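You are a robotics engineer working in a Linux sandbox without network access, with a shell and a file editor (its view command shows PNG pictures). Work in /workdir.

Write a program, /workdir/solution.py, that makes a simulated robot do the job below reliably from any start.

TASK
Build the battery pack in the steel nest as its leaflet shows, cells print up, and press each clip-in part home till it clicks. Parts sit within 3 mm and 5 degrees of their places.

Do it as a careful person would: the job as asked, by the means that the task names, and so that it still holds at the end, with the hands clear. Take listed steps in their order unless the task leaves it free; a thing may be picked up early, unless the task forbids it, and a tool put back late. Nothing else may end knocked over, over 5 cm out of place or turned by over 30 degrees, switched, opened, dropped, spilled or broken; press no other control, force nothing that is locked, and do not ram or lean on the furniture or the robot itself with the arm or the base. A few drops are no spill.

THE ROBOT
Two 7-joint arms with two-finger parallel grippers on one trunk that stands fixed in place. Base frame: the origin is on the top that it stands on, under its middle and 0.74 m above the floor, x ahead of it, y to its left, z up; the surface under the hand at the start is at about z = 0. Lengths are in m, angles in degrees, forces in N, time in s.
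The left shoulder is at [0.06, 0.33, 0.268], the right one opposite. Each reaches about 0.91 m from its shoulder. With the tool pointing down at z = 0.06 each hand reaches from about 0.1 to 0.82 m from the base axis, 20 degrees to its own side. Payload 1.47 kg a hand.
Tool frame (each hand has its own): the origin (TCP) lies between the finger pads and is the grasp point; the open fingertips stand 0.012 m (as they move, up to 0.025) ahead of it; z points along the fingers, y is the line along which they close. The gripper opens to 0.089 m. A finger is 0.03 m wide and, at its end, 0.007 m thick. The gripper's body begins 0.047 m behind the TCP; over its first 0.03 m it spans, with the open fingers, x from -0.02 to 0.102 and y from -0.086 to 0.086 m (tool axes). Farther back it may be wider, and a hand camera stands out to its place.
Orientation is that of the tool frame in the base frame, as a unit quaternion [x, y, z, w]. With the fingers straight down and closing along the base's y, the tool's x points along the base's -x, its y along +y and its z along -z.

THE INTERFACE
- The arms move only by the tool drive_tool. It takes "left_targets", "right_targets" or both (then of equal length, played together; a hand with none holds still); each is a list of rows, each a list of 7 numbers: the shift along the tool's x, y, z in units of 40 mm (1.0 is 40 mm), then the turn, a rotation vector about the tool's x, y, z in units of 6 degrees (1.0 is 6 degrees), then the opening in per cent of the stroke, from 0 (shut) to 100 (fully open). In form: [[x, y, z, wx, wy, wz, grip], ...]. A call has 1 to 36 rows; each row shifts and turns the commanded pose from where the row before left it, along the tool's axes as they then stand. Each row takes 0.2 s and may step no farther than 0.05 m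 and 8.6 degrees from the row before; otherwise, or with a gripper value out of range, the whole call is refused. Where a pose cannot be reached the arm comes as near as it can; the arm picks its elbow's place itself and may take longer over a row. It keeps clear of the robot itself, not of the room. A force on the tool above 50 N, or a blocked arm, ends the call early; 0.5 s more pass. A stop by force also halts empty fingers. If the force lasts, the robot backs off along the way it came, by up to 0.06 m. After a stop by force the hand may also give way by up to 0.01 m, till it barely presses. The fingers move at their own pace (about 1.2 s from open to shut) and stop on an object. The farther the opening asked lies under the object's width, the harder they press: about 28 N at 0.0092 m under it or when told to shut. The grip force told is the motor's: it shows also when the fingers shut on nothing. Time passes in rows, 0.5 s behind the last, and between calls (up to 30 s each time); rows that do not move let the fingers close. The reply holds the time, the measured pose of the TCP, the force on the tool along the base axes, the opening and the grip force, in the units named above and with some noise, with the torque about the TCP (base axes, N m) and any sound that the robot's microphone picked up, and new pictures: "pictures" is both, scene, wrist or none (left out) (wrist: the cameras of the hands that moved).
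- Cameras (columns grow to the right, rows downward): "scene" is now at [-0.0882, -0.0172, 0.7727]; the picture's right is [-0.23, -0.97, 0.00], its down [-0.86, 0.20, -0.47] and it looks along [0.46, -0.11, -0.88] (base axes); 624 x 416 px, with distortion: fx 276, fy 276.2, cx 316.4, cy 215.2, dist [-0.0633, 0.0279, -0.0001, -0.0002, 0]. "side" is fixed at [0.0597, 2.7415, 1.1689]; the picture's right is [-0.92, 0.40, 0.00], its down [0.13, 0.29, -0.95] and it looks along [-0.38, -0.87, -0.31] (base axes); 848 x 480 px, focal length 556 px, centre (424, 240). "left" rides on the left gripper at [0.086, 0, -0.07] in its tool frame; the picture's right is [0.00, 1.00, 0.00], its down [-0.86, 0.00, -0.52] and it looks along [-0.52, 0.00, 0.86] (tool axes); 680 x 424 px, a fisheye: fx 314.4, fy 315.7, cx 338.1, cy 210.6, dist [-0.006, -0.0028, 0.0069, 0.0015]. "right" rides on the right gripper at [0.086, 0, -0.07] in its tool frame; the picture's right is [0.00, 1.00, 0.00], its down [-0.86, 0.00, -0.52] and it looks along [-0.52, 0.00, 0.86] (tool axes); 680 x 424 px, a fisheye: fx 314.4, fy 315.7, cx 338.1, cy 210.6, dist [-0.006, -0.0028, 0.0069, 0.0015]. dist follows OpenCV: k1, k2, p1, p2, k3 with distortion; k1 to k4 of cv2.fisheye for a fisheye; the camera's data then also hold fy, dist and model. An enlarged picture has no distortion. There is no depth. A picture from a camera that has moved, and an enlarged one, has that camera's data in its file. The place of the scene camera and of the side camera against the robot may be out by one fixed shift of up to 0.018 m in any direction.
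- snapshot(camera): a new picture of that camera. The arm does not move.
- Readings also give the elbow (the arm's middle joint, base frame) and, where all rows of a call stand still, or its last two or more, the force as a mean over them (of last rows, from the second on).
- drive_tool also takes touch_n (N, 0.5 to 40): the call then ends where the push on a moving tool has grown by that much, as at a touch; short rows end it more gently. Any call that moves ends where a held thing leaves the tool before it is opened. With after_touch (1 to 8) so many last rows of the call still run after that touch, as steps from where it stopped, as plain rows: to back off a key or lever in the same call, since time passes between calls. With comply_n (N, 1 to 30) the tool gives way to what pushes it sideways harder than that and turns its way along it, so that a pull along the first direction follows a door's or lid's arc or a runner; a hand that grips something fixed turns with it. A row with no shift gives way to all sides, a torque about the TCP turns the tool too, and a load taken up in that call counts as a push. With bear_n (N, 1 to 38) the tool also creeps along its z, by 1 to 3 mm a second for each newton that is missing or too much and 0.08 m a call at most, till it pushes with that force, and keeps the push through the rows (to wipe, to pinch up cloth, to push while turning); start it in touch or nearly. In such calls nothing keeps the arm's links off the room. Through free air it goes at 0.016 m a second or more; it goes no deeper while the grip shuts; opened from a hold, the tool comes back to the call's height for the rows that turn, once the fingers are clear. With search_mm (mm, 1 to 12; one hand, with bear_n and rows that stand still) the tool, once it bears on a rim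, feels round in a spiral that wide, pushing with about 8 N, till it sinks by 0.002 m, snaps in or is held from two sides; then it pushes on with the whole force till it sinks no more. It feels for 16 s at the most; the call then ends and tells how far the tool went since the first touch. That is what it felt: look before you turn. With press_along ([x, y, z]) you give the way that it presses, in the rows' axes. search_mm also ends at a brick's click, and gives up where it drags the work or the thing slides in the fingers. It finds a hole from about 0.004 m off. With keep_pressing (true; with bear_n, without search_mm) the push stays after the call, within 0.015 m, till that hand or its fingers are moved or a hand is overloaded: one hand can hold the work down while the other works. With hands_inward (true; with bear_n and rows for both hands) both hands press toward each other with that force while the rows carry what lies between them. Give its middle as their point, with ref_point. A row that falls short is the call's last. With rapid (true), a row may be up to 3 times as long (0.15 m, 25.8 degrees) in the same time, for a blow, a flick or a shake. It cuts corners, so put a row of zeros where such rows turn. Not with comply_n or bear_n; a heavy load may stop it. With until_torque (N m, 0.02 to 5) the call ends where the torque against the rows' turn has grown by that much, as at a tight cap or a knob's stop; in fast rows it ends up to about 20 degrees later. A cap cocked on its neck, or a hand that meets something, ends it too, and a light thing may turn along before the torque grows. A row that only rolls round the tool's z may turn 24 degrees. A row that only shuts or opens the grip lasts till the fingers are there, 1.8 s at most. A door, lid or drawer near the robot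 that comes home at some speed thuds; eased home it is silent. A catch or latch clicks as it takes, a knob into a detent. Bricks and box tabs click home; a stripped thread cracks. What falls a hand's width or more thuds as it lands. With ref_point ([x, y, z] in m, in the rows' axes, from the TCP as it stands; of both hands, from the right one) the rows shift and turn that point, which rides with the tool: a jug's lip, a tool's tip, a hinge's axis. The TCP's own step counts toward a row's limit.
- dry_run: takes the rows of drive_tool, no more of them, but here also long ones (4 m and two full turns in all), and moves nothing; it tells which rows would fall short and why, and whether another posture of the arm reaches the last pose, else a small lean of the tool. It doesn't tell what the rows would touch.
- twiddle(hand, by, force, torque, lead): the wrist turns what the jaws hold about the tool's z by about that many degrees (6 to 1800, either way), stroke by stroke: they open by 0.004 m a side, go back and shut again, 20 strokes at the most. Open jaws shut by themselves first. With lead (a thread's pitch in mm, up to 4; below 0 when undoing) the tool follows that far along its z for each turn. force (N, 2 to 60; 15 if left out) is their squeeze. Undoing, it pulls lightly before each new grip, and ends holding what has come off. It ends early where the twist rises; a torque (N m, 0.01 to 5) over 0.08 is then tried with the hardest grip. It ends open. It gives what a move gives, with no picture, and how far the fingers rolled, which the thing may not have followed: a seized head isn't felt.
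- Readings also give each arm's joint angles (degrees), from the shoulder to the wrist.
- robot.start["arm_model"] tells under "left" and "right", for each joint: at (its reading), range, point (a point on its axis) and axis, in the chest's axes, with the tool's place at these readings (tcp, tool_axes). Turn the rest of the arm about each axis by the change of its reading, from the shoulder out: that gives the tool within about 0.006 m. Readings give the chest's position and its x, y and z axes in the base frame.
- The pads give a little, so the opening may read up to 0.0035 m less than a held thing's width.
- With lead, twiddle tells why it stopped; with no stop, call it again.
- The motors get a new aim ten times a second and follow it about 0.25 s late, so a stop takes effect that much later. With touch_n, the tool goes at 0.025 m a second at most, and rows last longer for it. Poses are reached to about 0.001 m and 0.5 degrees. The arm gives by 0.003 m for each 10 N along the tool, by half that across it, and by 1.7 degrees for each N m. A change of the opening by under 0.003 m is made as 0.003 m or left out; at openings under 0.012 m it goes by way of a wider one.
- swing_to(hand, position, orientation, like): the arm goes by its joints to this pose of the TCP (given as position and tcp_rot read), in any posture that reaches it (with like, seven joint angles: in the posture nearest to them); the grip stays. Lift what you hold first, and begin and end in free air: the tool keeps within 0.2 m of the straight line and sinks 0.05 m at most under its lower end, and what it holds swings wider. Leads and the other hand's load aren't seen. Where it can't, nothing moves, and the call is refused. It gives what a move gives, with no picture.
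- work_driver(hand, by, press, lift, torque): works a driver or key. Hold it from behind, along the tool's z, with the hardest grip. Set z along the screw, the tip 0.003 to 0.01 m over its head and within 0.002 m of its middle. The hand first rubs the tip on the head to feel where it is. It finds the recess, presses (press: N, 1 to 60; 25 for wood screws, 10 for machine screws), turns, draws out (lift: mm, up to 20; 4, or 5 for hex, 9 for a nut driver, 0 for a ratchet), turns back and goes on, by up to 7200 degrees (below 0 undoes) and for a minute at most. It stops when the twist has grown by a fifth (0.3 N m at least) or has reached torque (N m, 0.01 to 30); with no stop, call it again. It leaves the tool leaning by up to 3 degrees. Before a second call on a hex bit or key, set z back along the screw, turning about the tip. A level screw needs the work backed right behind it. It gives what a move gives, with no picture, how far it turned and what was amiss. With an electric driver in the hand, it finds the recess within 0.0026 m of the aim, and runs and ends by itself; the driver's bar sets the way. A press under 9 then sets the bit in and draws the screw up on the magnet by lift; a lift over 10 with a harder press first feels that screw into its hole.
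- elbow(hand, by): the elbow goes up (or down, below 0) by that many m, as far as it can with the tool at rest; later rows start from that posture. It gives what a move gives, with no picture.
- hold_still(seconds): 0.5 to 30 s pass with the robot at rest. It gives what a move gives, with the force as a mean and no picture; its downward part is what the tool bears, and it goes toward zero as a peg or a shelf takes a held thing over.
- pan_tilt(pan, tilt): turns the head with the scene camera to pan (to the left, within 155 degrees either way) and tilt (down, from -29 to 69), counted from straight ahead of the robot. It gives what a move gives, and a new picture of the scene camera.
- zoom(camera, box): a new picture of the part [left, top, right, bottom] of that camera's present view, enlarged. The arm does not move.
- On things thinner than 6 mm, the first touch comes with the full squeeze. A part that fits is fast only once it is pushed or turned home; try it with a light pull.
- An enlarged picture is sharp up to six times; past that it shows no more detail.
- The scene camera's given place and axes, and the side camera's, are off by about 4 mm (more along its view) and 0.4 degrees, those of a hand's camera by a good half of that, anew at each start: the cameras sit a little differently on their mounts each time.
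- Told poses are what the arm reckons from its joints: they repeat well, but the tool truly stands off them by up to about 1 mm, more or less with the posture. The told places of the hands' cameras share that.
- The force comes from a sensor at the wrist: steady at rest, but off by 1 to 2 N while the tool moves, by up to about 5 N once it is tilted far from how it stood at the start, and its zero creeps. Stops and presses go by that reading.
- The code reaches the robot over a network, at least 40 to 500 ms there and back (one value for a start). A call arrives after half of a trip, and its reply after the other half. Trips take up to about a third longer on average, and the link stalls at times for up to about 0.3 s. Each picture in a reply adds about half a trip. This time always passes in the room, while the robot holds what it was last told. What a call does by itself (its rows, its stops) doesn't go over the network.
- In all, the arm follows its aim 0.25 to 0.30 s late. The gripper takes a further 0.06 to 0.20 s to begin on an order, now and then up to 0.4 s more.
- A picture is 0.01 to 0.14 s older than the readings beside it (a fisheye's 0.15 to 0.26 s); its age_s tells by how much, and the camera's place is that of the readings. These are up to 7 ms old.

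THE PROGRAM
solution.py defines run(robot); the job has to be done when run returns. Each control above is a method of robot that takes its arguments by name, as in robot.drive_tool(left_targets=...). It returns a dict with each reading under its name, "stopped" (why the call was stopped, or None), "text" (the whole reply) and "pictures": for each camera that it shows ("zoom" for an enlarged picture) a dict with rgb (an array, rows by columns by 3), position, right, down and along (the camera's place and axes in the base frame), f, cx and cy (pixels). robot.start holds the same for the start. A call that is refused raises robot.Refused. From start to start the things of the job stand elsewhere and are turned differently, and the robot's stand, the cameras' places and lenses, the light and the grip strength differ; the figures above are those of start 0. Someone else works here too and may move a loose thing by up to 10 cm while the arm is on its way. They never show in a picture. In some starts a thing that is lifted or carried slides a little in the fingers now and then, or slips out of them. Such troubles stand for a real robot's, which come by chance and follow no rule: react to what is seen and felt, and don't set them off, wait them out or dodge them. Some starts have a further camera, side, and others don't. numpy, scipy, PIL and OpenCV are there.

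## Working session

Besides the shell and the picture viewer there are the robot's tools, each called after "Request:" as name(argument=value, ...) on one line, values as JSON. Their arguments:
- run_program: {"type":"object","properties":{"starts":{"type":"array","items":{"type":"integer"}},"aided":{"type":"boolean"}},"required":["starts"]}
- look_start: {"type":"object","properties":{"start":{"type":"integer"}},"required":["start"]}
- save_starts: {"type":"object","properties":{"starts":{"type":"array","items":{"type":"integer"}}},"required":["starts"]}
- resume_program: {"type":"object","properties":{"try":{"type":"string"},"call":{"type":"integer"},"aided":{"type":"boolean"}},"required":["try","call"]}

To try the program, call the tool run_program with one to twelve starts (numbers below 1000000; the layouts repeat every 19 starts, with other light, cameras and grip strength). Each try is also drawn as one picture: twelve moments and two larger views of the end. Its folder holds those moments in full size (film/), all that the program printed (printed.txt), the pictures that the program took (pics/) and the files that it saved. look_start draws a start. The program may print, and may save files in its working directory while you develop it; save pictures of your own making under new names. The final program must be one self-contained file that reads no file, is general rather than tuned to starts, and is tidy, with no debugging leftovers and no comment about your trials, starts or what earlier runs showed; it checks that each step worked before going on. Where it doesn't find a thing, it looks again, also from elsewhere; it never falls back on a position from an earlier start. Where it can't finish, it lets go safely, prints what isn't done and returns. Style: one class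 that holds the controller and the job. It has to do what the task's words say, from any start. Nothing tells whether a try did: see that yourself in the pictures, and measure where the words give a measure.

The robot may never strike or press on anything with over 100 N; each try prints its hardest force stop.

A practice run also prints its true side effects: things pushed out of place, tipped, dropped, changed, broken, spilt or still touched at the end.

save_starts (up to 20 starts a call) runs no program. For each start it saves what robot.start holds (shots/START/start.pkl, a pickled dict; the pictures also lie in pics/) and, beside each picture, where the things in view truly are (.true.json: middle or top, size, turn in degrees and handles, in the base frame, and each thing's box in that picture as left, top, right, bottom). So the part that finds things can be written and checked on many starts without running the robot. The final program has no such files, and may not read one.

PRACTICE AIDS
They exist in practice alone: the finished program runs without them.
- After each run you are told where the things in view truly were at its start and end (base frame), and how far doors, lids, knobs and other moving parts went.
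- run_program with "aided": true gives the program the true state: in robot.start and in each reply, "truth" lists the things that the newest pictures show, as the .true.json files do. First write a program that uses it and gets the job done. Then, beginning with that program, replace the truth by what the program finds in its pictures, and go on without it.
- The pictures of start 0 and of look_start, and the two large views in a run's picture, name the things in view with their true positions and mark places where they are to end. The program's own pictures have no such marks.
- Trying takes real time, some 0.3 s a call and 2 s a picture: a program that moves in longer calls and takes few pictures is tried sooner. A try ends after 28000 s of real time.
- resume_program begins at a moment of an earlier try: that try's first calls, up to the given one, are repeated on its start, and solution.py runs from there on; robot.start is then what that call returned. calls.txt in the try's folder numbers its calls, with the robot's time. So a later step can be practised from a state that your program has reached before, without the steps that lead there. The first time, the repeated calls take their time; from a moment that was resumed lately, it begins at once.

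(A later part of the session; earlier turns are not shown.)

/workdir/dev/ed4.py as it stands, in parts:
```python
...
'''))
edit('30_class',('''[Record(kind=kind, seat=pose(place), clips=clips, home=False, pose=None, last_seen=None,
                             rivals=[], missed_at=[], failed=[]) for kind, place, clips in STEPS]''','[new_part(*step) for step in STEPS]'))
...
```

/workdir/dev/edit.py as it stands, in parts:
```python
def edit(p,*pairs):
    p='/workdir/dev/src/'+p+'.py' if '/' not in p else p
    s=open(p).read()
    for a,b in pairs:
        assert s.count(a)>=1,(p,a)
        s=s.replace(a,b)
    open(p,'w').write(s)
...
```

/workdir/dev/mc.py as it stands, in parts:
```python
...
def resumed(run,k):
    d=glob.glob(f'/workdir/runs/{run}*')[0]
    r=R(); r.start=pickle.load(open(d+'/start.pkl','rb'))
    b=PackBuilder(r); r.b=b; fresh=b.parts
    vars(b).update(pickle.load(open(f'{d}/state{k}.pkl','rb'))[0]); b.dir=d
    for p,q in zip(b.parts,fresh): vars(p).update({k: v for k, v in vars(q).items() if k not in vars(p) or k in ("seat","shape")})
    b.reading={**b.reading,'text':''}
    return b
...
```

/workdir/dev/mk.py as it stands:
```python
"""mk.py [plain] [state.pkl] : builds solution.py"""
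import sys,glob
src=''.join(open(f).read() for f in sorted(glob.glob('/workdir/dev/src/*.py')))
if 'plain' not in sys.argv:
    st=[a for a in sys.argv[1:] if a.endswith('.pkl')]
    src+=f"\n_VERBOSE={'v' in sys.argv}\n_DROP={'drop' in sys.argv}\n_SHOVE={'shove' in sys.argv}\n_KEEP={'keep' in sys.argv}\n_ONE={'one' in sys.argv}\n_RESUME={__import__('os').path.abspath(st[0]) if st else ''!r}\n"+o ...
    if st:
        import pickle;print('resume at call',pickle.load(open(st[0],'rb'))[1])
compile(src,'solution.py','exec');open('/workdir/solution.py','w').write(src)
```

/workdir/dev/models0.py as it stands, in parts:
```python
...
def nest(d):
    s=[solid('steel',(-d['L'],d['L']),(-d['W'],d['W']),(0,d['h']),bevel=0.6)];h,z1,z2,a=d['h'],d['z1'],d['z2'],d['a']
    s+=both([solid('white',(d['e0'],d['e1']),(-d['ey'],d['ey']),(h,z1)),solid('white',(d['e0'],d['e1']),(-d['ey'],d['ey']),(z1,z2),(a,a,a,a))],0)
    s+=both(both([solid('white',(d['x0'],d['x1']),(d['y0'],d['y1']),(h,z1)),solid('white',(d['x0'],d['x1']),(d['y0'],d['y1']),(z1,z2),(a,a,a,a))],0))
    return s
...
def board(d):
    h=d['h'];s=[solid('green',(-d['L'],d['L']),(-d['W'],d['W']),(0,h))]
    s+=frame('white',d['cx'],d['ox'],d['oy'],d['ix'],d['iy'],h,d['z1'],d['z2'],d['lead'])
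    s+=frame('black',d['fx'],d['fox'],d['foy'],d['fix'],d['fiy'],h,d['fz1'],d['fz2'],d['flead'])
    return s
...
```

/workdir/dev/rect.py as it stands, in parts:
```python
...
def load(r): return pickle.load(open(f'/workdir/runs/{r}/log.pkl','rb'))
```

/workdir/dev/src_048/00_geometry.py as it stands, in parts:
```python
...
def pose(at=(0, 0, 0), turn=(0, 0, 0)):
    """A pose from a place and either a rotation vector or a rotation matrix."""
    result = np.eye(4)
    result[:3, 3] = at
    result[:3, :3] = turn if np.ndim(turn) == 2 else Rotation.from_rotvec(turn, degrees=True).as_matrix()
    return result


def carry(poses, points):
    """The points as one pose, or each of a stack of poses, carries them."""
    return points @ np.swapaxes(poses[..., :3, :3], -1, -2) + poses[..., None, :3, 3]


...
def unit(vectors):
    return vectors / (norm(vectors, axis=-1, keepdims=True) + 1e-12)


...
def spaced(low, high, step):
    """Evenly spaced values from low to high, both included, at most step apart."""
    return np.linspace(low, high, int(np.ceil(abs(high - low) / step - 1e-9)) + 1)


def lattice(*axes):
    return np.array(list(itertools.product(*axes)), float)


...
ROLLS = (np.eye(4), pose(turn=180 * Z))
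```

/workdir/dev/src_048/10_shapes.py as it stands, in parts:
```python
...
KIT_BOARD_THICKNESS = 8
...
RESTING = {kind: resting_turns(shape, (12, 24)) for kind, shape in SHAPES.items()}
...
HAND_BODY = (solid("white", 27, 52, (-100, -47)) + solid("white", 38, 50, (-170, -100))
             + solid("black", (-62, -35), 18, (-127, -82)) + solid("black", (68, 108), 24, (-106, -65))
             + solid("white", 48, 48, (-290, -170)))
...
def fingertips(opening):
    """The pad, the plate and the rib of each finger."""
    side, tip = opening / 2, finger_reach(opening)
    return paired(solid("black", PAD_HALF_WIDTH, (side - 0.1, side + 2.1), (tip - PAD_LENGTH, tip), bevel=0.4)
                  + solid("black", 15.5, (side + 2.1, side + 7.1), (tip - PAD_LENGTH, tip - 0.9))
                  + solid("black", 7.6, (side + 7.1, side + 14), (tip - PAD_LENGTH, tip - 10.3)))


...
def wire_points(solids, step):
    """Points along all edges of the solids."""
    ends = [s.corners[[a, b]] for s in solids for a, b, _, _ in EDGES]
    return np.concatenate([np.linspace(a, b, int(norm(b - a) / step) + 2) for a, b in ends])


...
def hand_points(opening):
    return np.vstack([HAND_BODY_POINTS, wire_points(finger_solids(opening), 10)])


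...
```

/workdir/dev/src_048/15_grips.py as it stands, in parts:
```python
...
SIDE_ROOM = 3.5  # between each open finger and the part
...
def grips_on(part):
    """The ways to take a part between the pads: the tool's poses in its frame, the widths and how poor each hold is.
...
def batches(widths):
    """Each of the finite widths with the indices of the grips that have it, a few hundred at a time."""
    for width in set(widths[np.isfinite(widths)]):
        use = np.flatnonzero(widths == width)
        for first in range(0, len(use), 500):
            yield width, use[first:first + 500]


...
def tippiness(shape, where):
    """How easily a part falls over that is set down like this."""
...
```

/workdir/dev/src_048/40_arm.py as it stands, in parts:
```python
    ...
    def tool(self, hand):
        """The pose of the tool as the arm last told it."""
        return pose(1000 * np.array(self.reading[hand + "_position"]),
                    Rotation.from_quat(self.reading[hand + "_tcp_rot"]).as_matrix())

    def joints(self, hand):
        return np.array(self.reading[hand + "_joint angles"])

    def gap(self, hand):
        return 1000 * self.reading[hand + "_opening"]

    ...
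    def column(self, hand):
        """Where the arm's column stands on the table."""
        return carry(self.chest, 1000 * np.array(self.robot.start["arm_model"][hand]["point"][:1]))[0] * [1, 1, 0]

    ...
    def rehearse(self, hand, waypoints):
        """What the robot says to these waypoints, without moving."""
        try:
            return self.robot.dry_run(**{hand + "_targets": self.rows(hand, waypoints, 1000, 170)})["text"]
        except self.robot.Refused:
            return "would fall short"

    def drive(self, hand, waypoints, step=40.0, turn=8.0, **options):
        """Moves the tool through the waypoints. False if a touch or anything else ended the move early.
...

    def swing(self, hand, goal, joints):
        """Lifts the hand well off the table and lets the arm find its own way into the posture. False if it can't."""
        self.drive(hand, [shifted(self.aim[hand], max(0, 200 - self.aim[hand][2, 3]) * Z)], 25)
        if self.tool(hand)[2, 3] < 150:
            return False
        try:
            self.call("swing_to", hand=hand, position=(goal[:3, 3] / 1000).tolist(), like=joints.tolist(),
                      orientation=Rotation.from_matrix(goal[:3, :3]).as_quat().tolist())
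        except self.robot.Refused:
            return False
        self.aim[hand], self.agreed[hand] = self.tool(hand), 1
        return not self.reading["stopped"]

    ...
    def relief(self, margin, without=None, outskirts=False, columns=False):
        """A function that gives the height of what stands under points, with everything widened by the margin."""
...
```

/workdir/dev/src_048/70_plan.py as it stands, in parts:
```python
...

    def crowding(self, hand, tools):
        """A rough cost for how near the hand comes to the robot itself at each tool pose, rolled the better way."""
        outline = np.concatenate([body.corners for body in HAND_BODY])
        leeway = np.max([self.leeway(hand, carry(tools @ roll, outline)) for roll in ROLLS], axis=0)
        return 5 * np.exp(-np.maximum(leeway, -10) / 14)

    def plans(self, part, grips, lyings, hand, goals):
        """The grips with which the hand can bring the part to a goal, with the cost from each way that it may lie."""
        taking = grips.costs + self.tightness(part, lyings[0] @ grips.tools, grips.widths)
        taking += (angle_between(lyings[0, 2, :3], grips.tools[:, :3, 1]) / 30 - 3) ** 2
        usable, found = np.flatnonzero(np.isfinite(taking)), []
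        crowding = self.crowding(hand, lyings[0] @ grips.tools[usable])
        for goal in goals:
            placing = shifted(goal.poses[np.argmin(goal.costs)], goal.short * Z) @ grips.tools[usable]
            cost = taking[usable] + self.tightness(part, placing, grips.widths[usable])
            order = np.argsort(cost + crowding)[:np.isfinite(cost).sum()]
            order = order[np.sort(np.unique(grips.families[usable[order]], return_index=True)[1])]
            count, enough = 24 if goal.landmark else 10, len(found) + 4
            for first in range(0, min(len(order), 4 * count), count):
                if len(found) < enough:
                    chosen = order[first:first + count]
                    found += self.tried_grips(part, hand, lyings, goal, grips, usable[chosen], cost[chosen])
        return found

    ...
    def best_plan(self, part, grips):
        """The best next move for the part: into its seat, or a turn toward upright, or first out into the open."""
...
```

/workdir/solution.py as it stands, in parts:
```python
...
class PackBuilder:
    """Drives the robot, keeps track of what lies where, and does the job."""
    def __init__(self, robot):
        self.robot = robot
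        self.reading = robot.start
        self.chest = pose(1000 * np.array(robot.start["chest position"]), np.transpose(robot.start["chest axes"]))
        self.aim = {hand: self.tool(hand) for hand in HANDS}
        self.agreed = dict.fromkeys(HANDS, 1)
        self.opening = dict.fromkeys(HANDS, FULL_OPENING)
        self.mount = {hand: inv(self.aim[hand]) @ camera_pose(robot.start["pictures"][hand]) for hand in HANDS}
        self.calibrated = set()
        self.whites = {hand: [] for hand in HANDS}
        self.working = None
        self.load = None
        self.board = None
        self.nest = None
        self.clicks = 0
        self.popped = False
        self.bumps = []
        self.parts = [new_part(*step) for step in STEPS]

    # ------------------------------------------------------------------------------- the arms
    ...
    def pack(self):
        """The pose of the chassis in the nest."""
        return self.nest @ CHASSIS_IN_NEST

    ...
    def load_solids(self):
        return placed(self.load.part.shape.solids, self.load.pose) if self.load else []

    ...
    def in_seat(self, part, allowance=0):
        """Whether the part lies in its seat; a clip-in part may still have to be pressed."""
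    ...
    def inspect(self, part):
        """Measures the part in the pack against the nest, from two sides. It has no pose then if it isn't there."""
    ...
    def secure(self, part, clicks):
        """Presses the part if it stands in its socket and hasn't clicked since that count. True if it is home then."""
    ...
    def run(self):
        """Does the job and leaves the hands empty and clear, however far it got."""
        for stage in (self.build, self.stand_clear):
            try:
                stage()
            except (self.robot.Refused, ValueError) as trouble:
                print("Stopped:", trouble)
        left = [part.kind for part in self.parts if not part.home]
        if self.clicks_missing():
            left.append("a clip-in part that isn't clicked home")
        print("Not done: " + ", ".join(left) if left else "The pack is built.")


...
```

View /workdir/dev/a.png

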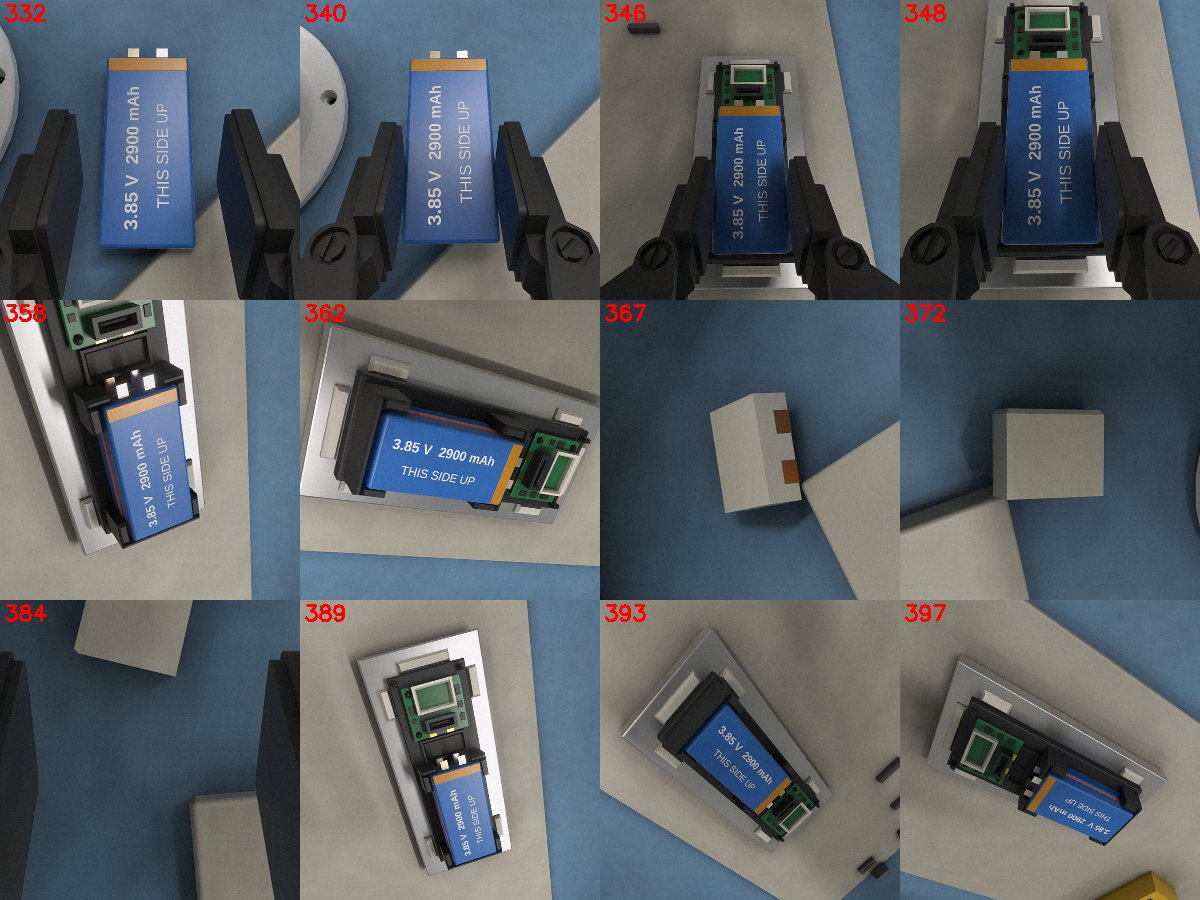

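```bash
cd /workdir/dev; nproc; sed -n 243,279p src/10_shapes.py; python - <<'EOF'
from edit import *
edit('70_plan',('''    def crowding(self, hand, tools):
        """A rough cost for how near the hand comes to the robot itself at each tool pose, rolled the better way."""
        outline = np.concatenate([body.corners for body in HAND_BODY])
        leeway = np.max([self.leeway(hand, carry(tools @ roll, outline)) for roll in ROLLS], axis=0)
        return 5 * np.exp(-np.maximum(leeway, -10) / 14)
''','''    def crowding(self, hand, tools, widths):
        """A rough cost for how near the hand comes to the robot itself at each tool pose, rolled the better way."""
        leeway = np.zeros(len(tools))
        for width, use in batches(widths):
            outline = np.concatenate([body.corners for body in HAND_BODY + fingertips(width + 2 * SIDE_ROOM)])
            leeway[use] = np.max([self.leeway(hand, carry(tools[use] @ roll, outline)) for roll in ROLLS], axis=0)
        return 5 * np.exp(-np.maximum(leeway, -10) / 14) + 10 * (leeway < 4)
'''),('self.crowding(hand, lyings[0] @ grips.tools[usable])','self.crowding(hand, lyings[0] @ grips.tools[usable], grips.widths[usable])'))
EOF
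python nb.py src | tail -5
cat > nb2.py <<'EOF'
import sys
exec(open('mc.py').read().split("if __name__")[0])
T0=pickle.load(open('b164.pkl','rb'))
for seed in eval(sys.argv[2]):
    rng=np.random.default_rng(seed); k=[5,5,4,5,6,7][seed%6]
    b=resumed('043_start107',k); part=b.parts[k]; col=b.column('right')
    lyings=[l for l in RESTING[part.kind][::40] if np.abs(l[2,:3]).max()>0.99 and tippiness(part.shape,l)<0.9]
    while True:
        L=pose(turn=rng.uniform(0,360)*Z)@pose(turn=lyings[rng.integers(len(lyings))][:3,:3])@pose(-part.shape.middle)
        a=rng.uniform(-75,110); d=rng.uniform(75,130); at=col+d*np.array([np.cos(np.radians(a)),np.sin(np.radians(a)),0])
        T=pose(at)@L; T[2,3]-=carry(T,part.shape.corners)[:,2].min()-(b.board[2,3]-KIT_BOARD_THICKNESS)
        c=carry(T,wire_points(part.shape.solids,2)); r=norm((c-col)[:,:2],axis=1)
        if 66<r.min()<90 and (b.relief(1,without=part)(c)<=c[:,2]+.5).all(): break
    part.pose=T; t=time.time(); plan=b.best_plan(part,grips_on(part))
    print(seed,part.kind[:6],f'a{a:.0f} d{d:.0f} r{r.min():.0f}-{r.max():.0f}','NONE' if plan is None else f"{'rough' if plan.rough else 'fine'} c{plan.costs[0]:.0f} lee{b.leeway(plan.hand,carry(plan.grasp,hand_points(plan.width+7))):.0f} {plan.hand[0]}",'%.0fs'%(time.time()-t),flush=True)
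EOF
export OMP_NUM_THREADS=1 OPENBLAS_NUM_THREADS=1
(timeout 500 python nb2.py src_048 "range(18)" > o0.txt & timeout 500 python nb2.py src "range(18)" > o1.txt; wait); paste o0.txt <(cut -d' ' -f6- o1.txt)
```

```text
2

def finger_reach(opening):
    """How far the fingertips stand ahead of the tool's origin."""
    return 24.05 - 55 * (1 - np.sqrt(1 - ((opening / 2 - 9) / 55) ** 2))


def fingertips(opening):
    """The pad, the plate and the rib of each finger."""
    side, tip = opening / 2, finger_reach(opening)
    return paired(solid("black", PAD_HALF_WIDTH, (side - 0.1, side + 2.1), (tip - PAD_LENGTH, tip), bevel=0.4)
                  + solid("black", 15.5, (side + 2.1, side + 7.1), (tip - PAD_LENGTH, tip - 0.9))
                  + solid("black", 7.6, (side + 7.1, side + 14), (tip - PAD_LENGTH, tip - 10.3)))


def knuckles(opening):
    side, root = opening / 2, finger_reach(opening) - PAD_LENGTH
    return paired(solid("black", 14, (side + 1, side + 46), (-60, root), (0, 0, 0, 26)))


def finger_solids(opening):
    return fingertips(opening) + knuckles(opening)


def wire_points(solids, step):
    """Points along all edges of the solids."""
    ends = [s.corners[[a, b]] for s in solids for a, b, _, _ in EDGES]
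    return np.concatenate([np.linspace(a, b, int(norm(b - a) / step) + 2) for a, b in ends])


HAND_BODY_POINTS = np.vstack([wire_points(HAND_BODY, 25), face_samples(HAND_BODY, planes_of(HAND_BODY), 25).points])


def hand_points(opening):
    return np.vstack([HAND_BODY_POINTS, wire_points(finger_solids(opening), 10)])


OPEN_FINGERS = shape_of(fingertips(FULL_OPENING))
(True, np.float64(29.561117711014525)) 25.242199897766113
fine 155350 12030 leeway best [15.6 14.2 12.   7.2]
109 14.37122799178444
rough 32784 12404 leeway best [18.5 12.9  7.9  1.1]
48 14.915987590278643
0 tab br a52 d96 r89-106 fine c8 lee21 r 8s	r89-106 fine c8 lee21 r 9s
1 tab br a-50 d97 r82-113 fine c21 lee17 r 21s	r82-113 fine c21 lee17 r 23s
2 cell a104 d113 r74-150 fine c6 lee12 r 3s	fine c5 lee16 r 3s
3 tab br a73 d107 r89-124 rough c14 lee18 r 14s	r89-124 rough c13 lee21 r 14s
4 termin a-50 d102 r83-122 rough c26 lee6 r 26s	rough c25 lee9 r 29s
5 fuse a20 d91 r81-101 NONE 14s	NONE 13s
6 tab br a-7 d96 r80-111 NONE 16s	r80-111 NONE 18s
7 tab br a69 d87 r78-98 fine c11 lee7 r 7s	r78-98 fine c11 lee8 r 8s
8 cell a-62 d114 r74-159 fine c16 lee15 r 9s	fine c16 lee15 r 8s
9 tab br a6 d102 r84-119 NONE 20s	r84-119 rough c16 lee4 r 15s
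10 termin a78 d83 r66-100 NONE 28s	rough c10 lee16 r 19s
11 fuse a36 d77 r66-88 NONE 15s	NONE 15s
12 tab br a-40 d85 r71-99 rough c31 lee7 r 35s	r71-99 fine c13 lee5 r 36s
13 tab br a75 d89 r75-104 fine c10 lee8 r 8s	r75-104 fine c10 lee11 r 9s
14 cell a45 d115 r71-157 fine c5 lee13 r 3s	fine c5 lee17 r 3s
15 tab br a-3 d88 r81-96 fine c12 lee3 r 36s	r81-96 fine c11 lee4 r 39s
16 termin a-58 d94 r77-111 fine c17 lee15 r 26s	fine c17 lee19 r 30s
17 fuse a28 d95 r85-105 NONE 12s	NONE 12s
```

```bash
cd /workdir/dev; python - <<'EOF'
from edit import *
edit('40_arm',('''    def swing(self, hand, goal, joints):
        """Lifts the hand well off the table and lets the arm find its own way into the posture. False if it can't."""
        self.drive(hand, [shifted(self.aim[hand], max(0, 200 - self.aim[hand][2, 3]) * Z)], 25)
        if self.tool(hand)[2, 3] < 150:
            return False
''','''    def rise(self, hand):
        """Lifts the hand well off the table, at a slant where the arm is in its own way. False if it stays low."""
        self.drive(hand, [shifted(self.aim[hand], max(0, 200 - self.aim[hand][2, 3]) * Z)], 25)
        for height in (200, 200, 160):
            here = self.aim[hand]
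            slants = sorted(lattice(spaced(-60, 120, 60), spaced(-120, 120, 60), [height - here[2, 3]]), key=norm)
            for goal in (shifted(here, slant) for slant in slants if here[0, 3] + slant[0] < max(450, here[0, 3] + 1)):
                if self.tool(hand)[2, 3] > 150:
                    return True
                if "fall short" not in self.rehearse(hand, [goal]):
                    self.drive(hand, [goal], 10, touch_n=8)
                    break
        return self.tool(hand)[2, 3] > 150

    def swing(self, hand, goal, joints):
        """Lifts the hand and lets the arm find its own way into the posture. False if it can't."""
        if not self.rise(hand):
            return False
'''))
EOF
grep -n -A3 "^def spaced\|^def lattice" src/00_geometry.py
```

```text
68:def spaced(low, high, step):
69-    """Evenly spaced values from low to high, both included, at most step apart."""
70-    return np.linspace(low, high, int(np.ceil(abs(high - low) / step - 1e-9)) + 1)
71-
--
73:def lattice(*axes):
74-    return np.array(list(itertools.product(*axes)), float)
75-
76-
```

```bash
cd /workdir/dev; python - <<'EOF'
import re
s=open('src/40_arm.py').read()
a=s.index('    def rise('); b=s.index('    def swing(')
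s=s[:a]+'''    def rise(self, hand):
        """Lifts the hand well off the table, at a slant where the arm is in its own way. False if it stays low."""
        self.drive(hand, [shifted(self.aim[hand], max(0, 200 - self.aim[hand][2, 3]) * Z)], 25)
        here = self.aim[hand]
        if here[2, 3] < 150:
            slants = lattice(spaced(-60, 120, 60), spaced(-120, 120, 60), np.array([200, 165]) - here[2, 3])
            outward = [370, here[1, 3], 400] - here[:3, 3]
            for slant in sorted(slants, key=lambda slant: norm(slant - outward)):
                if slant[0] <= max(0, outward[0] + 80) and "fall short" not in self.rehearse(hand, [shifted(here, slant)]):
                    self.drive(hand, [shifted(here, slant)], 10, touch_n=8)
                    break
        return self.tool(hand)[2, 3] > 150

'''+s[b:]
s=s.replace('''                if slant[0] <= max(0, outward[0] + 80) and "fall short" not in self.rehearse(hand, [shifted(here, slant)]):
                    self.drive(hand, [shifted(here, slant)], 10, touch_n=8)
''','''                goal = shifted(here, slant)
                if goal[0, 3] <= max(450, here[0, 3]) and "fall short" not in self.rehearse(hand, [goal]):
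                    self.drive(hand, [goal], 10, touch_n=8)
''')
open('src/40_arm.py','w').write(s)
EOF
cat > probe2.py <<'EOF'

def run(robot):
    import pickle
    np.set_printoptions(suppress=True, precision=1, linewidth=200)
    now = robot.start
    class R:
        start = pickle.load(open('/workdir/shots/177/start.pkl', 'rb')); Refused = robot.Refused
        def __getattr__(s, n):
            def f(**k):
                try: r = getattr(robot, n)(**k)
                except robot.Refused as e: print(n, 'REFUSED', e); raise
                print(n, r['text'][:60] if n == 'dry_run' else (np.array(r['right_position']) * 1000, np.array(r['right_joint angles']), r['stopped']))
                return r
            return f
    b = PackBuilder(R()); b.reading = now; h = 'right'; b.working = h
    old = pickle.load(open('/workdir/runs/044_start82/state5.pkl', 'rb'))[0]
    b.board, b.nest, b.parts = old['board'], old['nest'], old['parts']; b.parts[5].pose = b.pack() @ b.parts[5].seat
    b.aim[h] = b.tool(h); b.opening[h] = b.gap(h); b.whites = old['whites']; b.calibrated = old['calibrated']
    print(b.nest[:3, 3])
    b.inspect(b.parts[5]); print('in seat', b.in_seat(b.parts[5])); print(b.secure(b.parts[5], 0), b.clicks)
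EOF
python mk.py plain; awk 'length>120' ../solution.py | wc -l; cat probe2.py >> ../solution.py
```

```text
0
```

Request:
resume_program(try="048_start177", call=770)

```text
start 177: the program crashed; ended at 1580 s after 10 calls; force stops 0; side effects: none; picture: runs/051_start177/film.png
truly, at the start (base frame, m): pack chassis middle [0.164, 0.087, 0.023], turned 77.0 degrees; pack cell middle [0.165, -0.26, 0.013], turned -15.0 degrees; spacer pad middle [0.38, -0.221, 0.01], turned 89.0 degrees; pack cell middle [0.296, -0.426, 0.01], turned -170.0 degrees; protection board middle [0.397, -0.29, 0.021], turned -90.0 degrees; tab bridge middle [0.14, -0.392, 0.013], turned 168.0 degrees; terminal block middle [0.379, -0.421, 0.011], turned -90.0 degrees; fuse middle [0.278, -0.371, 0.011], turned -142.0 degrees; pack cover middle [0.332, -0.017, 0.023], turned -91.0 degrees; terminal cap middle [0.426, -0.417, 0.011], turned -40.0 degrees; pack leaflet middle [0.582, -0.202, 0.133], turned -87.0 degrees; pack kit board middle [0.285, -0.13, 0.008], turned -90.0 degrees; assembly nest middle [0.22, -0.13, 0.018], turned -90.0 degrees; work t-shirt middle [0.084, -0.594, 0.046], its own corners (two of the hem, then the upper outer ends) [[0.042, -0.691, 0.002], [0.06, -0.66, 0.002], [0.123, -0.691, 0.031], [0.11, -0.689, 0.004]], the middle of its top edge [0.106, -0.535, 0.079], 12% lying open; new anvil middle [0.315, 0.2, 0.019], turned -90.0 degrees; anvil holder middle [0.315, 0.2, 0.005], turned -90.0 degrees
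truly, at the end (base frame, m): pack chassis middle [0.22, -0.13, 0.038], turned -90.0 degrees; pack cell middle [0.221, -0.104, 0.051], turned -90.0 degrees; protection board middle [0.22, -0.178, 0.039], turned -90.0 degrees; tab bridge middle [0.22, -0.151, 0.044], turned -89.0 degrees; terminal block middle [0.379, -0.422, 0.011], turned -90.0 degrees; fuse middle [0.278, -0.371, 0.011], turned -142.0 degrees; pack cover middle [0.332, -0.017, 0.023], turned -91.0 degrees; terminal cap middle [0.428, -0.417, 0.01], turned -44.0 degrees; assembly nest middle [0.22, -0.13, 0.018], turned -90.0 degrees; pack kit board middle [0.285, -0.13, 0.008], turned -90.0 degrees; new anvil middle [0.315, 0.2, 0.019], turned -90.0 degrees; pack leaflet middle [0.582, -0.202, 0.133], turned -87.0 degrees; anvil holder middle [0.315, 0.2, 0.005], turned -90.0 degrees; burnt anvil middle [0.335, 0.47, 0.014], turned -90.0 degrees; stop bar middle [0.243, 0.35, 0.096], turned -90.0 degrees; upper die shoe middle [0.237, 0.35, 0.073], turned -90.0 degrees
[ 220.1 -130.2    7. ]
drive_tool (array([ 220.1, -170.9,   76.4]), array([ -81.9,   31.7,   54.1,  164.9, -138.2,  -25.9, -159. ]), None)
dry_run right hand would fall short: row 2, 10 (row 2: the arm would
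dry_run right hand would fall short: row 1, 2 (row 1: the arm would 
dry_run every row is in reach
drive_tool (array([ 340.3, -170.7,  240.4]), array([ -73.8,  -23.8,   67.4,  129.1, -131.3,  -73. , -119.2]), None)
dry_run every row is in reach
drive_tool (array([ 225.2, -124. ,  186.1]), array([ 99.7, -43.8, -32.9, 154.3, -35.4,  76. ,  -6. ]), None)
drive_tool (array([ 219.9, -122.3,  183.5]), array([101.4, -38.1, -38.6, 149.1, -27.2,  77.7,  -8.7]), None)
hold_still (array([ 219.9, -122.2,  183.5]), array([101.4, -38.2, -38.5, 149.1, -27.2,  77.7,  -8.6]), None)
Traceback (most recent call last):
  File "solution.py", line 1992, in run
    b.inspect(b.parts[5]); print('in seat', b.in_seat(b.parts[5])); print(b.secure(b.parts[5], 0), b.clicks)
    ~~~~~~~~~^^^^^^^^^^^^
  File "solution.py", line 1836, in inspect
    views += filter(None, [self.look_at(part.last_seen, max(70, shape.size / 2 + 25), 230, 35, views)])
                           ~~~~~~~~~~~~^^^^^^^^^^^^^^^^^^^^^^^^^^^^^^^^^^^^^^^^^^^^^^^^^^^^^^^^^^^^^^
  File "solution.py", line 1038, in look_at
    view = self.photo(place.hand, target, radius)
  File "solution.py", line 966, in photo
    picture = self.robot.zoom(camera=hand, box=box.ravel().tolist())["pictures"]["zoom"]
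              ~~~~~~~~~~~~~~~^^^^^^^^^^^^^^^^^^^^^^^^^^^^^^^^^^^^^^^
  File "solution.py", line 1984, in f
    print(n, r['text'][:60] if n == 'dry_run' else (np.array(r['right_position']) * 1000, np.array(r['right_joint angles']), r['stopped']))
                                                             ~^^^^^^^^^^^^^^^^^^
KeyError: 'right_position'
```

```bash
cd /workdir/dev; sed -i "s/^                print(n, r\['text'\]/                if n not in ('zoom', 'hold_still'): print(n, r['text']/; s/\[:60\]/[:40]/" probe2.py; python mk.py plain; cat probe2.py >> ../solution.py; grep -n "zoom" probe2.py | cut -c1-120
```

```text
12:                if n not in ('zoom', 'hold_still'): print(n, r['text'][:40] if n == 'dry_run' else (np.array(r['right
```

Request:
resume_program(try="048_start177", call=800)

```text
start 177: the program ran to its end; ended at 1629 s after 29 calls; force stops 0; side effects: none; picture: runs/052_start177/film.png
truly, at the start (base frame, m): pack chassis middle [0.164, 0.087, 0.023], turned 77.0 degrees; pack cell middle [0.165, -0.26, 0.013], turned -15.0 degrees; spacer pad middle [0.38, -0.221, 0.01], turned 89.0 degrees; pack cell middle [0.296, -0.426, 0.01], turned -170.0 degrees; protection board middle [0.397, -0.29, 0.021], turned -90.0 degrees; tab bridge middle [0.14, -0.392, 0.013], turned 168.0 degrees; terminal block middle [0.379, -0.421, 0.011], turned -90.0 degrees; fuse middle [0.278, -0.371, 0.011], turned -142.0 degrees; pack cover middle [0.332, -0.017, 0.023], turned -91.0 degrees; terminal cap middle [0.426, -0.417, 0.011], turned -40.0 degrees; pack leaflet middle [0.582, -0.202, 0.133], turned -87.0 degrees; pack kit board middle [0.285, -0.13, 0.008], turned -90.0 degrees; assembly nest middle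 [0.22, -0.13, 0.018], turned -90.0 degrees; work t-shirt middle [0.084, -0.594, 0.046], its own corners (two of the hem, then the upper outer ends) [[0.042, -0.691, 0.002], [0.06, -0.66, 0.002], [0.123, -0.691, 0.031], [0.11, -0.689, 0.004]], the middle of its top edge [0.106, -0.535, 0.079], 12% lying open; new anvil middle [0.315, 0.2, 0.019], turned -90.0 degrees; anvil holder middle [0.315, 0.2, 0.005], turned -90.0 degrees
truly, at the end (base frame, m): pack chassis middle [0.221, -0.129, 0.038], turned -90.0 degrees; pack cell middle [0.221, -0.104, 0.051], turned -90.0 degrees; spacer pad middle [0.221, -0.102, 0.043], turned 90.0 degrees; pack cell middle [0.221, -0.104, 0.036], turned -90.0 degrees; protection board middle [0.221, -0.177, 0.039], turned -90.0 degrees; tab bridge middle [0.221, -0.151, 0.043], turned -89.0 degrees; terminal block middle [0.379, -0.422, 0.011], turned -90.0 degrees; fuse middle [0.278, -0.371, 0.011], turned -142.0 degrees; pack cover middle [0.332, -0.017, 0.023], turned -91.0 degrees; terminal cap middle [0.428, -0.417, 0.01], turned -45.0 degrees; assembly nest middle [0.22, -0.13, 0.018], turned -90.0 degrees; pack kit board middle [0.285, -0.13, 0.008], turned -90.0 degrees; new anvil middle [0.315, 0.2, 0.019], turned -90.0 degrees; anvil holder middle [0.315, 0.2, 0.005], turned -90.0 degrees; pack leaflet middle [0.582, -0.202, 0.133], turned -87.0 degrees; burnt anvil middle [0.335, 0.47, 0.014], turned -90.0 degrees
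[ 220.1 -130.2    7. ]
drive_tool (array([ 221. , -171.2,  624.7]), array([  99.6,  -29.5,  -36.1,   65.9, -175.1,  -94.9,  -27.1]), None)
dry_run every row is in reach
drive_tool (array([ 388.9, -131.9,  264.2]), array([ 65.9, -54. , -38.1, 162.8, -67.6,  31.6, -30.3]), None)
drive_tool (array([ 220.2, -122.1,  183.3]), array([ 83.7, -32.9, -23.5, 150.4, -18.8,  72.8, -17.5]), None)
dry_run every row is in reach
drive_tool (array([ 245.9, -166.6,  183. ]), array([ 51. , -41. , -18. , 157.8,   0. ,  66.7,  67.8]), None)
in seat True
drive_tool (array([ 246. , -166.6,  183. ]), array([ 51. , -41. , -18. , 157.8,   0. ,  66.7,  67.7]), None)
dry_run every row is in reach
drive_tool (array([ 219.8, -152.3,   88.4]), array([ 58.1, -34.9, -12.7, 172.5, -10.8,  42.4,  55.3]), None)
drive_tool (array([ 220.1, -152.2,   79.7]), array([ 57.9, -32.9, -12.9, 173.1, -10.9,  39.8,  55.2]), "stopped in row 9 (right hand): the force on the tool changed by as much as was asked; the commanded pose now lies on the row's line, as far along as the tool got")
drive_tool (array([ 220.5, -151.8,   79.5]), array([ 57.9, -32.7, -12.9, 173. , -10.9,  39.6,  55.2]), None)
drive_tool (array([ 220.3, -152.7,   78.4]), array([ 57.8, -32.6, -12.8, 173.2, -11. ,  39.3,  55.2]), None)
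drive_tool (array([ 220.4, -152.8,   78.3]), array([ 57.7, -32.6, -12.9, 173.3, -11. ,  39.3,  55.1]), None)
drive_tool (array([ 220.6, -152.7,   78.2]), array([ 57.7, -32.5, -12.9, 173.2, -11. ,  39.3,  55. ]), None)
drive_tool (array([ 220.3, -153.3,   78.5]), array([ 57.5, -32.9, -12.8, 173.3, -10.9,  39.4,  55. ]), None)
drive_tool (array([ 220.1, -152.5,   87.7]), array([ 57.7, -34.8, -12.3, 172.6, -10.4,  42.3,  55. ]), None)
drive_tool (array([ 220.3, -152.4,   87.5]), array([ 57.6, -34.7, -12.3, 172.5, -10.3,  42.1,  55.3]), None)
dry_run every row is in reach
drive_tool (array([ 250. , -151.7,  182.9]), array([ 59.4, -33.4, -21. , 151.9,  -2.8,  69.1,  44.1]), None)
dry_run every row is in reach
drive_tool (array([ 204.8, -127.2,  183.1]), array([ 87.7, -39.6, -21.5, 155.3, -24.2,  73.2, -38.8]), None)
True 1
```

```bash
cd /workdir/dev; sed -e "s/^    b.inspect(b.parts\[5\]).*/    print('rise', b.rise(h)); print('park', b.park(h))/" probe2.py > probe3.py; python mk.py plain; cat probe3.py >> ../solution.py; ls ../runs/048_start177/film | tr '\n' ' '; cat ../runs/048_start177/pics/829_zoom.json | head -c 400
```

```text
00_0s.png 01_107s.png 02_194s.png 03_381s.png 04_740s.png 05_1023s.png 06_1403s.png 07_1727s.png 08_2352s.png 09_3202s.png 10_3549s.png 11_3936s.png {"position": [0.2188, -0.2795, 0.0875], "right": [-1.0, 0.0, 0.0093], "down": [0.0092, 0.1981, 0.9802], "along": [-0.0018, 0.9802, -0.1981], "f": 1330.5, "cx": 348.1, "cy": 165.7, "age_s": 0.254}
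```

Request:
resume_program(try="048_start177", call=770)

```text
start 177: the program ran to its end; ended at 1594 s after 14 calls; force stops 0; side effects: none; picture: runs/053_start177/film.png
truly, at the start (base frame, m): pack chassis middle [0.164, 0.087, 0.023], turned 77.0 degrees; pack cell middle [0.165, -0.26, 0.013], turned -15.0 degrees; spacer pad middle [0.38, -0.221, 0.01], turned 89.0 degrees; pack cell middle [0.296, -0.426, 0.01], turned -170.0 degrees; protection board middle [0.397, -0.29, 0.021], turned -90.0 degrees; tab bridge middle [0.14, -0.392, 0.013], turned 168.0 degrees; terminal block middle [0.379, -0.421, 0.011], turned -90.0 degrees; fuse middle [0.278, -0.371, 0.011], turned -142.0 degrees; pack cover middle [0.332, -0.017, 0.023], turned -91.0 degrees; terminal cap middle [0.426, -0.417, 0.011], turned -40.0 degrees; pack leaflet middle [0.582, -0.202, 0.133], turned -87.0 degrees; pack kit board middle [0.285, -0.13, 0.008], turned -90.0 degrees; assembly nest middle [0.22, -0.13, 0.018], turned -90.0 degrees; work t-shirt middle [0.084, -0.594, 0.046], its own corners (two of the hem, then the upper outer ends) [[0.042, -0.691, 0.002], [0.06, -0.66, 0.002], [0.123, -0.691, 0.031], [0.11, -0.689, 0.004]], the middle of its top edge [0.106, -0.535, 0.079], 12% lying open; new anvil middle [0.315, 0.2, 0.019], turned -90.0 degrees; anvil holder middle [0.315, 0.2, 0.005], turned -90.0 degrees
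truly, at the end (base frame, m): pack chassis middle [0.22, -0.13, 0.038], turned -90.0 degrees; pack cell middle [0.221, -0.104, 0.051], turned -90.0 degrees; pack cell middle [0.221, -0.105, 0.036], turned -90.0 degrees; protection board middle [0.22, -0.178, 0.039], turned -90.0 degrees; tab bridge middle [0.22, -0.151, 0.044], turned -89.0 degrees; terminal block middle [0.379, -0.422, 0.011], turned -90.0 degrees; fuse middle [0.278, -0.371, 0.011], turned -142.0 degrees; pack cover middle [0.332, -0.017, 0.023], turned -91.0 degrees; terminal cap middle [0.428, -0.417, 0.01], turned -44.0 degrees; work t-shirt middle [0.09, -0.588, 0.04], its own corners (two of the hem, then the upper outer ends) [[0.042, -0.691, 0.002], [0.06, -0.66, 0.002], [0.133, -0.688, 0.038], [0.108, -0.691, 0.003]], the middle of its top edge [0.118, -0.516, 0.043], 13% lying open; folded work t-shirt middle [0.074, -0.879, 0.029], turned -89.0 degrees; folded work t-shirt middle [0.091, -0.874, 0.009], turned -91.0 degrees; burnt anvil middle [0.335, 0.47, 0.014], turned -90.0 degrees; stop bar middle [0.243, 0.35, 0.096], turned -90.0 degrees; upper die shoe middle [0.237, 0.35, 0.073], turned -90.0 degrees
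[ 220.1 -130.2    7. ]
drive_tool (array([ 220.2, -170.3,  104.4]), array([ -67.4,   11.3,   42. ,  169.2, -121.8,  -43. , -171.9]), None)
dry_run every row is in reach
drive_tool (array([ 339.5, -171. ,  200. ]), array([ -56.6,    6.7,   46.8,  139.9, -127.7,  -59.2, -137.1]), None)
rise True
dry_run right hand would fall short: row 18, 19 
dry_run right hand would fall short: row 1 (row 
dry_run every row is in reach
drive_tool (array([ 340.7, -171.3,  240.2]), array([ -56.6,   -0.6,   46.2,  137.2, -126.3,  -67.2, -133.4]), None)
dry_run every row is in reach
drive_tool (array([ 353.6, -517.6,  298. ]), array([-115.1,  -83.1,   46.9,  137.4, -123.6,  -60.5,   52.7]), None)
drive_tool (array([ 192.1, -679.1,  327.9]), array([-175.4,  -24.7,   86.9,   95.8, -159.8,  -77.9,  138.6]), None)
drive_tool (array([ 192.4, -678.9,  327.5]), array([-175.3,  -24.8,   86.7,   95.9, -159.8,  -77.8,  138.6]), None)
swing_to (array([ 340.1, -715. ,  239.7]), array([-83.1,   1.1,  29.2, 113.8,  -0.4,  65.4,   6.4]), None)
dry_run every row is in reach
drive_tool (array([ 164.4, -714.7,  330. ]), array([-88.8, -16.3,  12. , 116.6,   3.4,  79. , -17.8]), None)
park True
```

```bash
cd /workdir/runs; python - <<'EOF'
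import cv2,numpy as np
a=[cv2.imread(f'{d}/film.png') for d in ('048_start177','050_start177')]
cv2.imwrite('/workdir/dev/a.png',cv2.resize(np.vstack([x[-400:] for x in a]),None,fx=.8,fy=.8,interpolation=cv2.INTER_AREA))
EOF
cp /workdir/dev/final_048.py /workdir/solution.py; awk 'NR>=771 && $4!="dry_run"{d=$2-p; printf "%s:%s+%.1f ", $1, substr($4,1,3), d; n++} {p=$2} n>40{exit}' 048_start177/calls.txt; echo; awk 'NR>=771 && $4!="dry_run" && $4!="drive_tool"' 048_start177/calls.txt | head
```

```text
774:dri+0.9 778:dri+0.9 782:dri+1.0 786:dri+0.9 790:dri+1.0 794:dri+0.9 798:dri+0.9 802:dri+0.9 806:dri+0.9 810:dri+0.9 814:dri+0.9 818:dri+0.9 822:dri+0.9 826:dri+0.9 830:dri+1.0 834:dri+0.9 838:dri+0.9 842:dri+0.9 846:dri+1.0 850:dri+0.8 854:dri+0.9 858:dri+0.9 862:dri+1.0 866:dri+0.9 870:dri+1.0 874:dri+0.9 878:dri+0.9 882:dri+0.9 886:dri+0.9 890:dri+0.9 894:dri+0.9 898:dri+0.9 902:dri+0.9 906:dri+0.9 910:dri+0.9 914:dri+1.0 918:dri+0.9 922:dri+0.9 926:dri+0.9 930:dri+0.9 934:dri+0.9 
```

View /workdir/dev/a.png

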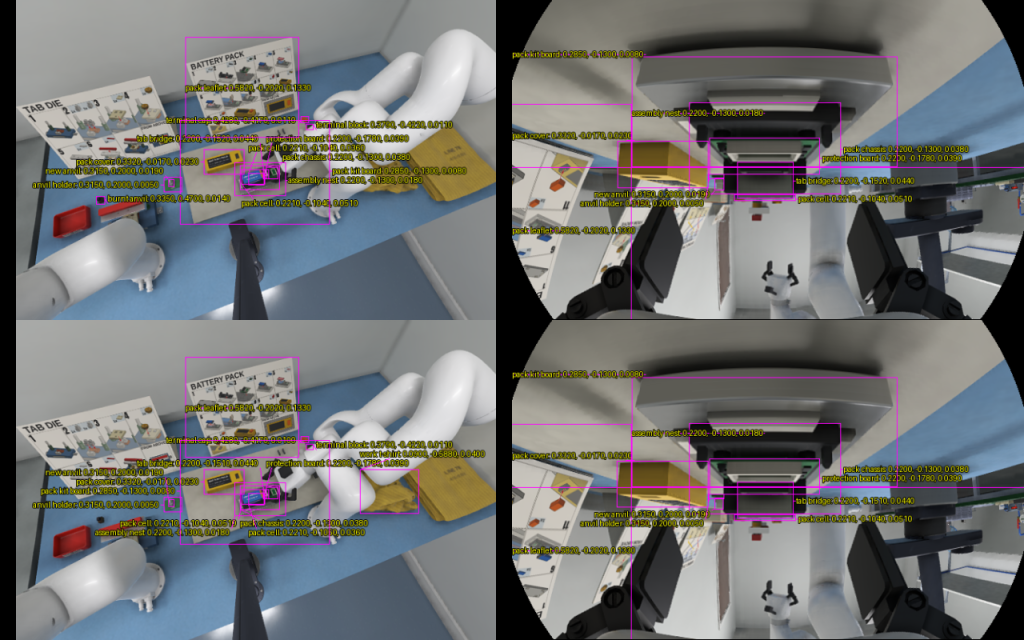

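```bash
cd /workdir/dev; grep -n -A6 "^def shifted" src/00_geometry.py; python - <<'EOF'
from edit import *
s=open('src/40_arm.py').read()
a=s.index('    def rise('); b=s.index('    def swing(')
s=s[:a]+'''    def step_aside(self, hand):
        """Takes the hand one step toward the open space, or any other way that is free. False if there is none."""
        here, under = self.aim[hand], self.relief(2)
        points = carry(here, np.vstack([hand_points(self.opening[hand])] + [s.corners for s in self.load_solids()]))
        outward = 85 * unit([370, here[1, 3], 240] - here[:3, 3])
        steps = [step for step in lattice((-60, 0, 60), (-60, 0, 60), (0, 25, 60)) if step[:2].any()]
        for step in sorted(steps, key=lambda step: norm(step - outward)):
            swept = np.linspace(points + step / 8, points + step, 8)
            if np.all(swept[..., 2] > under(swept)) and "fall short" not in self.rehearse(hand, [shifted(here, step)]):
                self.drive(hand, [shifted(here, step)], 10, touch_n=8)
                return True
        return False

    def rise(self, hand):
        """Lifts the hand well off the table, stepping aside where the arm is in its own way. False if it stays low."""
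        for _ in range(4):
            self.drive(hand, [shifted(self.aim[hand], max(0, 200 - self.aim[hand][2, 3]) * Z)], 25)
            if self.tool(hand)[2, 3] > 150:
                return True
            if not self.step_aside(hand):
                break
        self.dead_ends += 1
        if self.dead_ends > 20:
            raise RuntimeError(f"the {hand} hand can't be lifted")
        return False

'''+s[b:]
open('src/40_arm.py','w').write(s)
edit('30_class',('        self.bumps = []\n','        self.bumps = []\n        self.dead_ends = 0\n'))
edit('90_job',('(self.robot.Refused, ValueError)','(self.robot.Refused, RuntimeError, ValueError)'))
s=open('probe3.py').read()
s=s[:s.index("    print('rise'")]+'''    low = b.aim[h]; q = b.joints(h)
    for flip in ([180, 0, -180, 0, 0, 0, 0], [180, 0, -180, 0, 180, 0, 180]):
        print('rise', b.rise(h))
        high = shifted(low, [130, 0, 124]); like = q * [1, -1, 1, 1, 1, 1 if flip[4] == 0 else -1, 1] + flip
        print('swing', b.swing(h, high, like))
        print('back', b.drive(h, [shifted(low, [55, 0, 18]), low], 20))
        print('UP?', b.rehearse(h, [shifted(b.aim[h], 100 * Z)])[:100])
    print('rise', b.rise(h))
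'''
open('probe4.py','w').write(s)
EOF
python mk.py plain; awk 'length>120' ../solution.py | wc -l; cat probe4.py >> ../solution.py
```

```text
40:def shifted(poses, by):
41-    result = poses.copy()
42-    result[..., :3, 3] += by
43-    return result
44-
45-
46-def turn_between(a, b):
0
```

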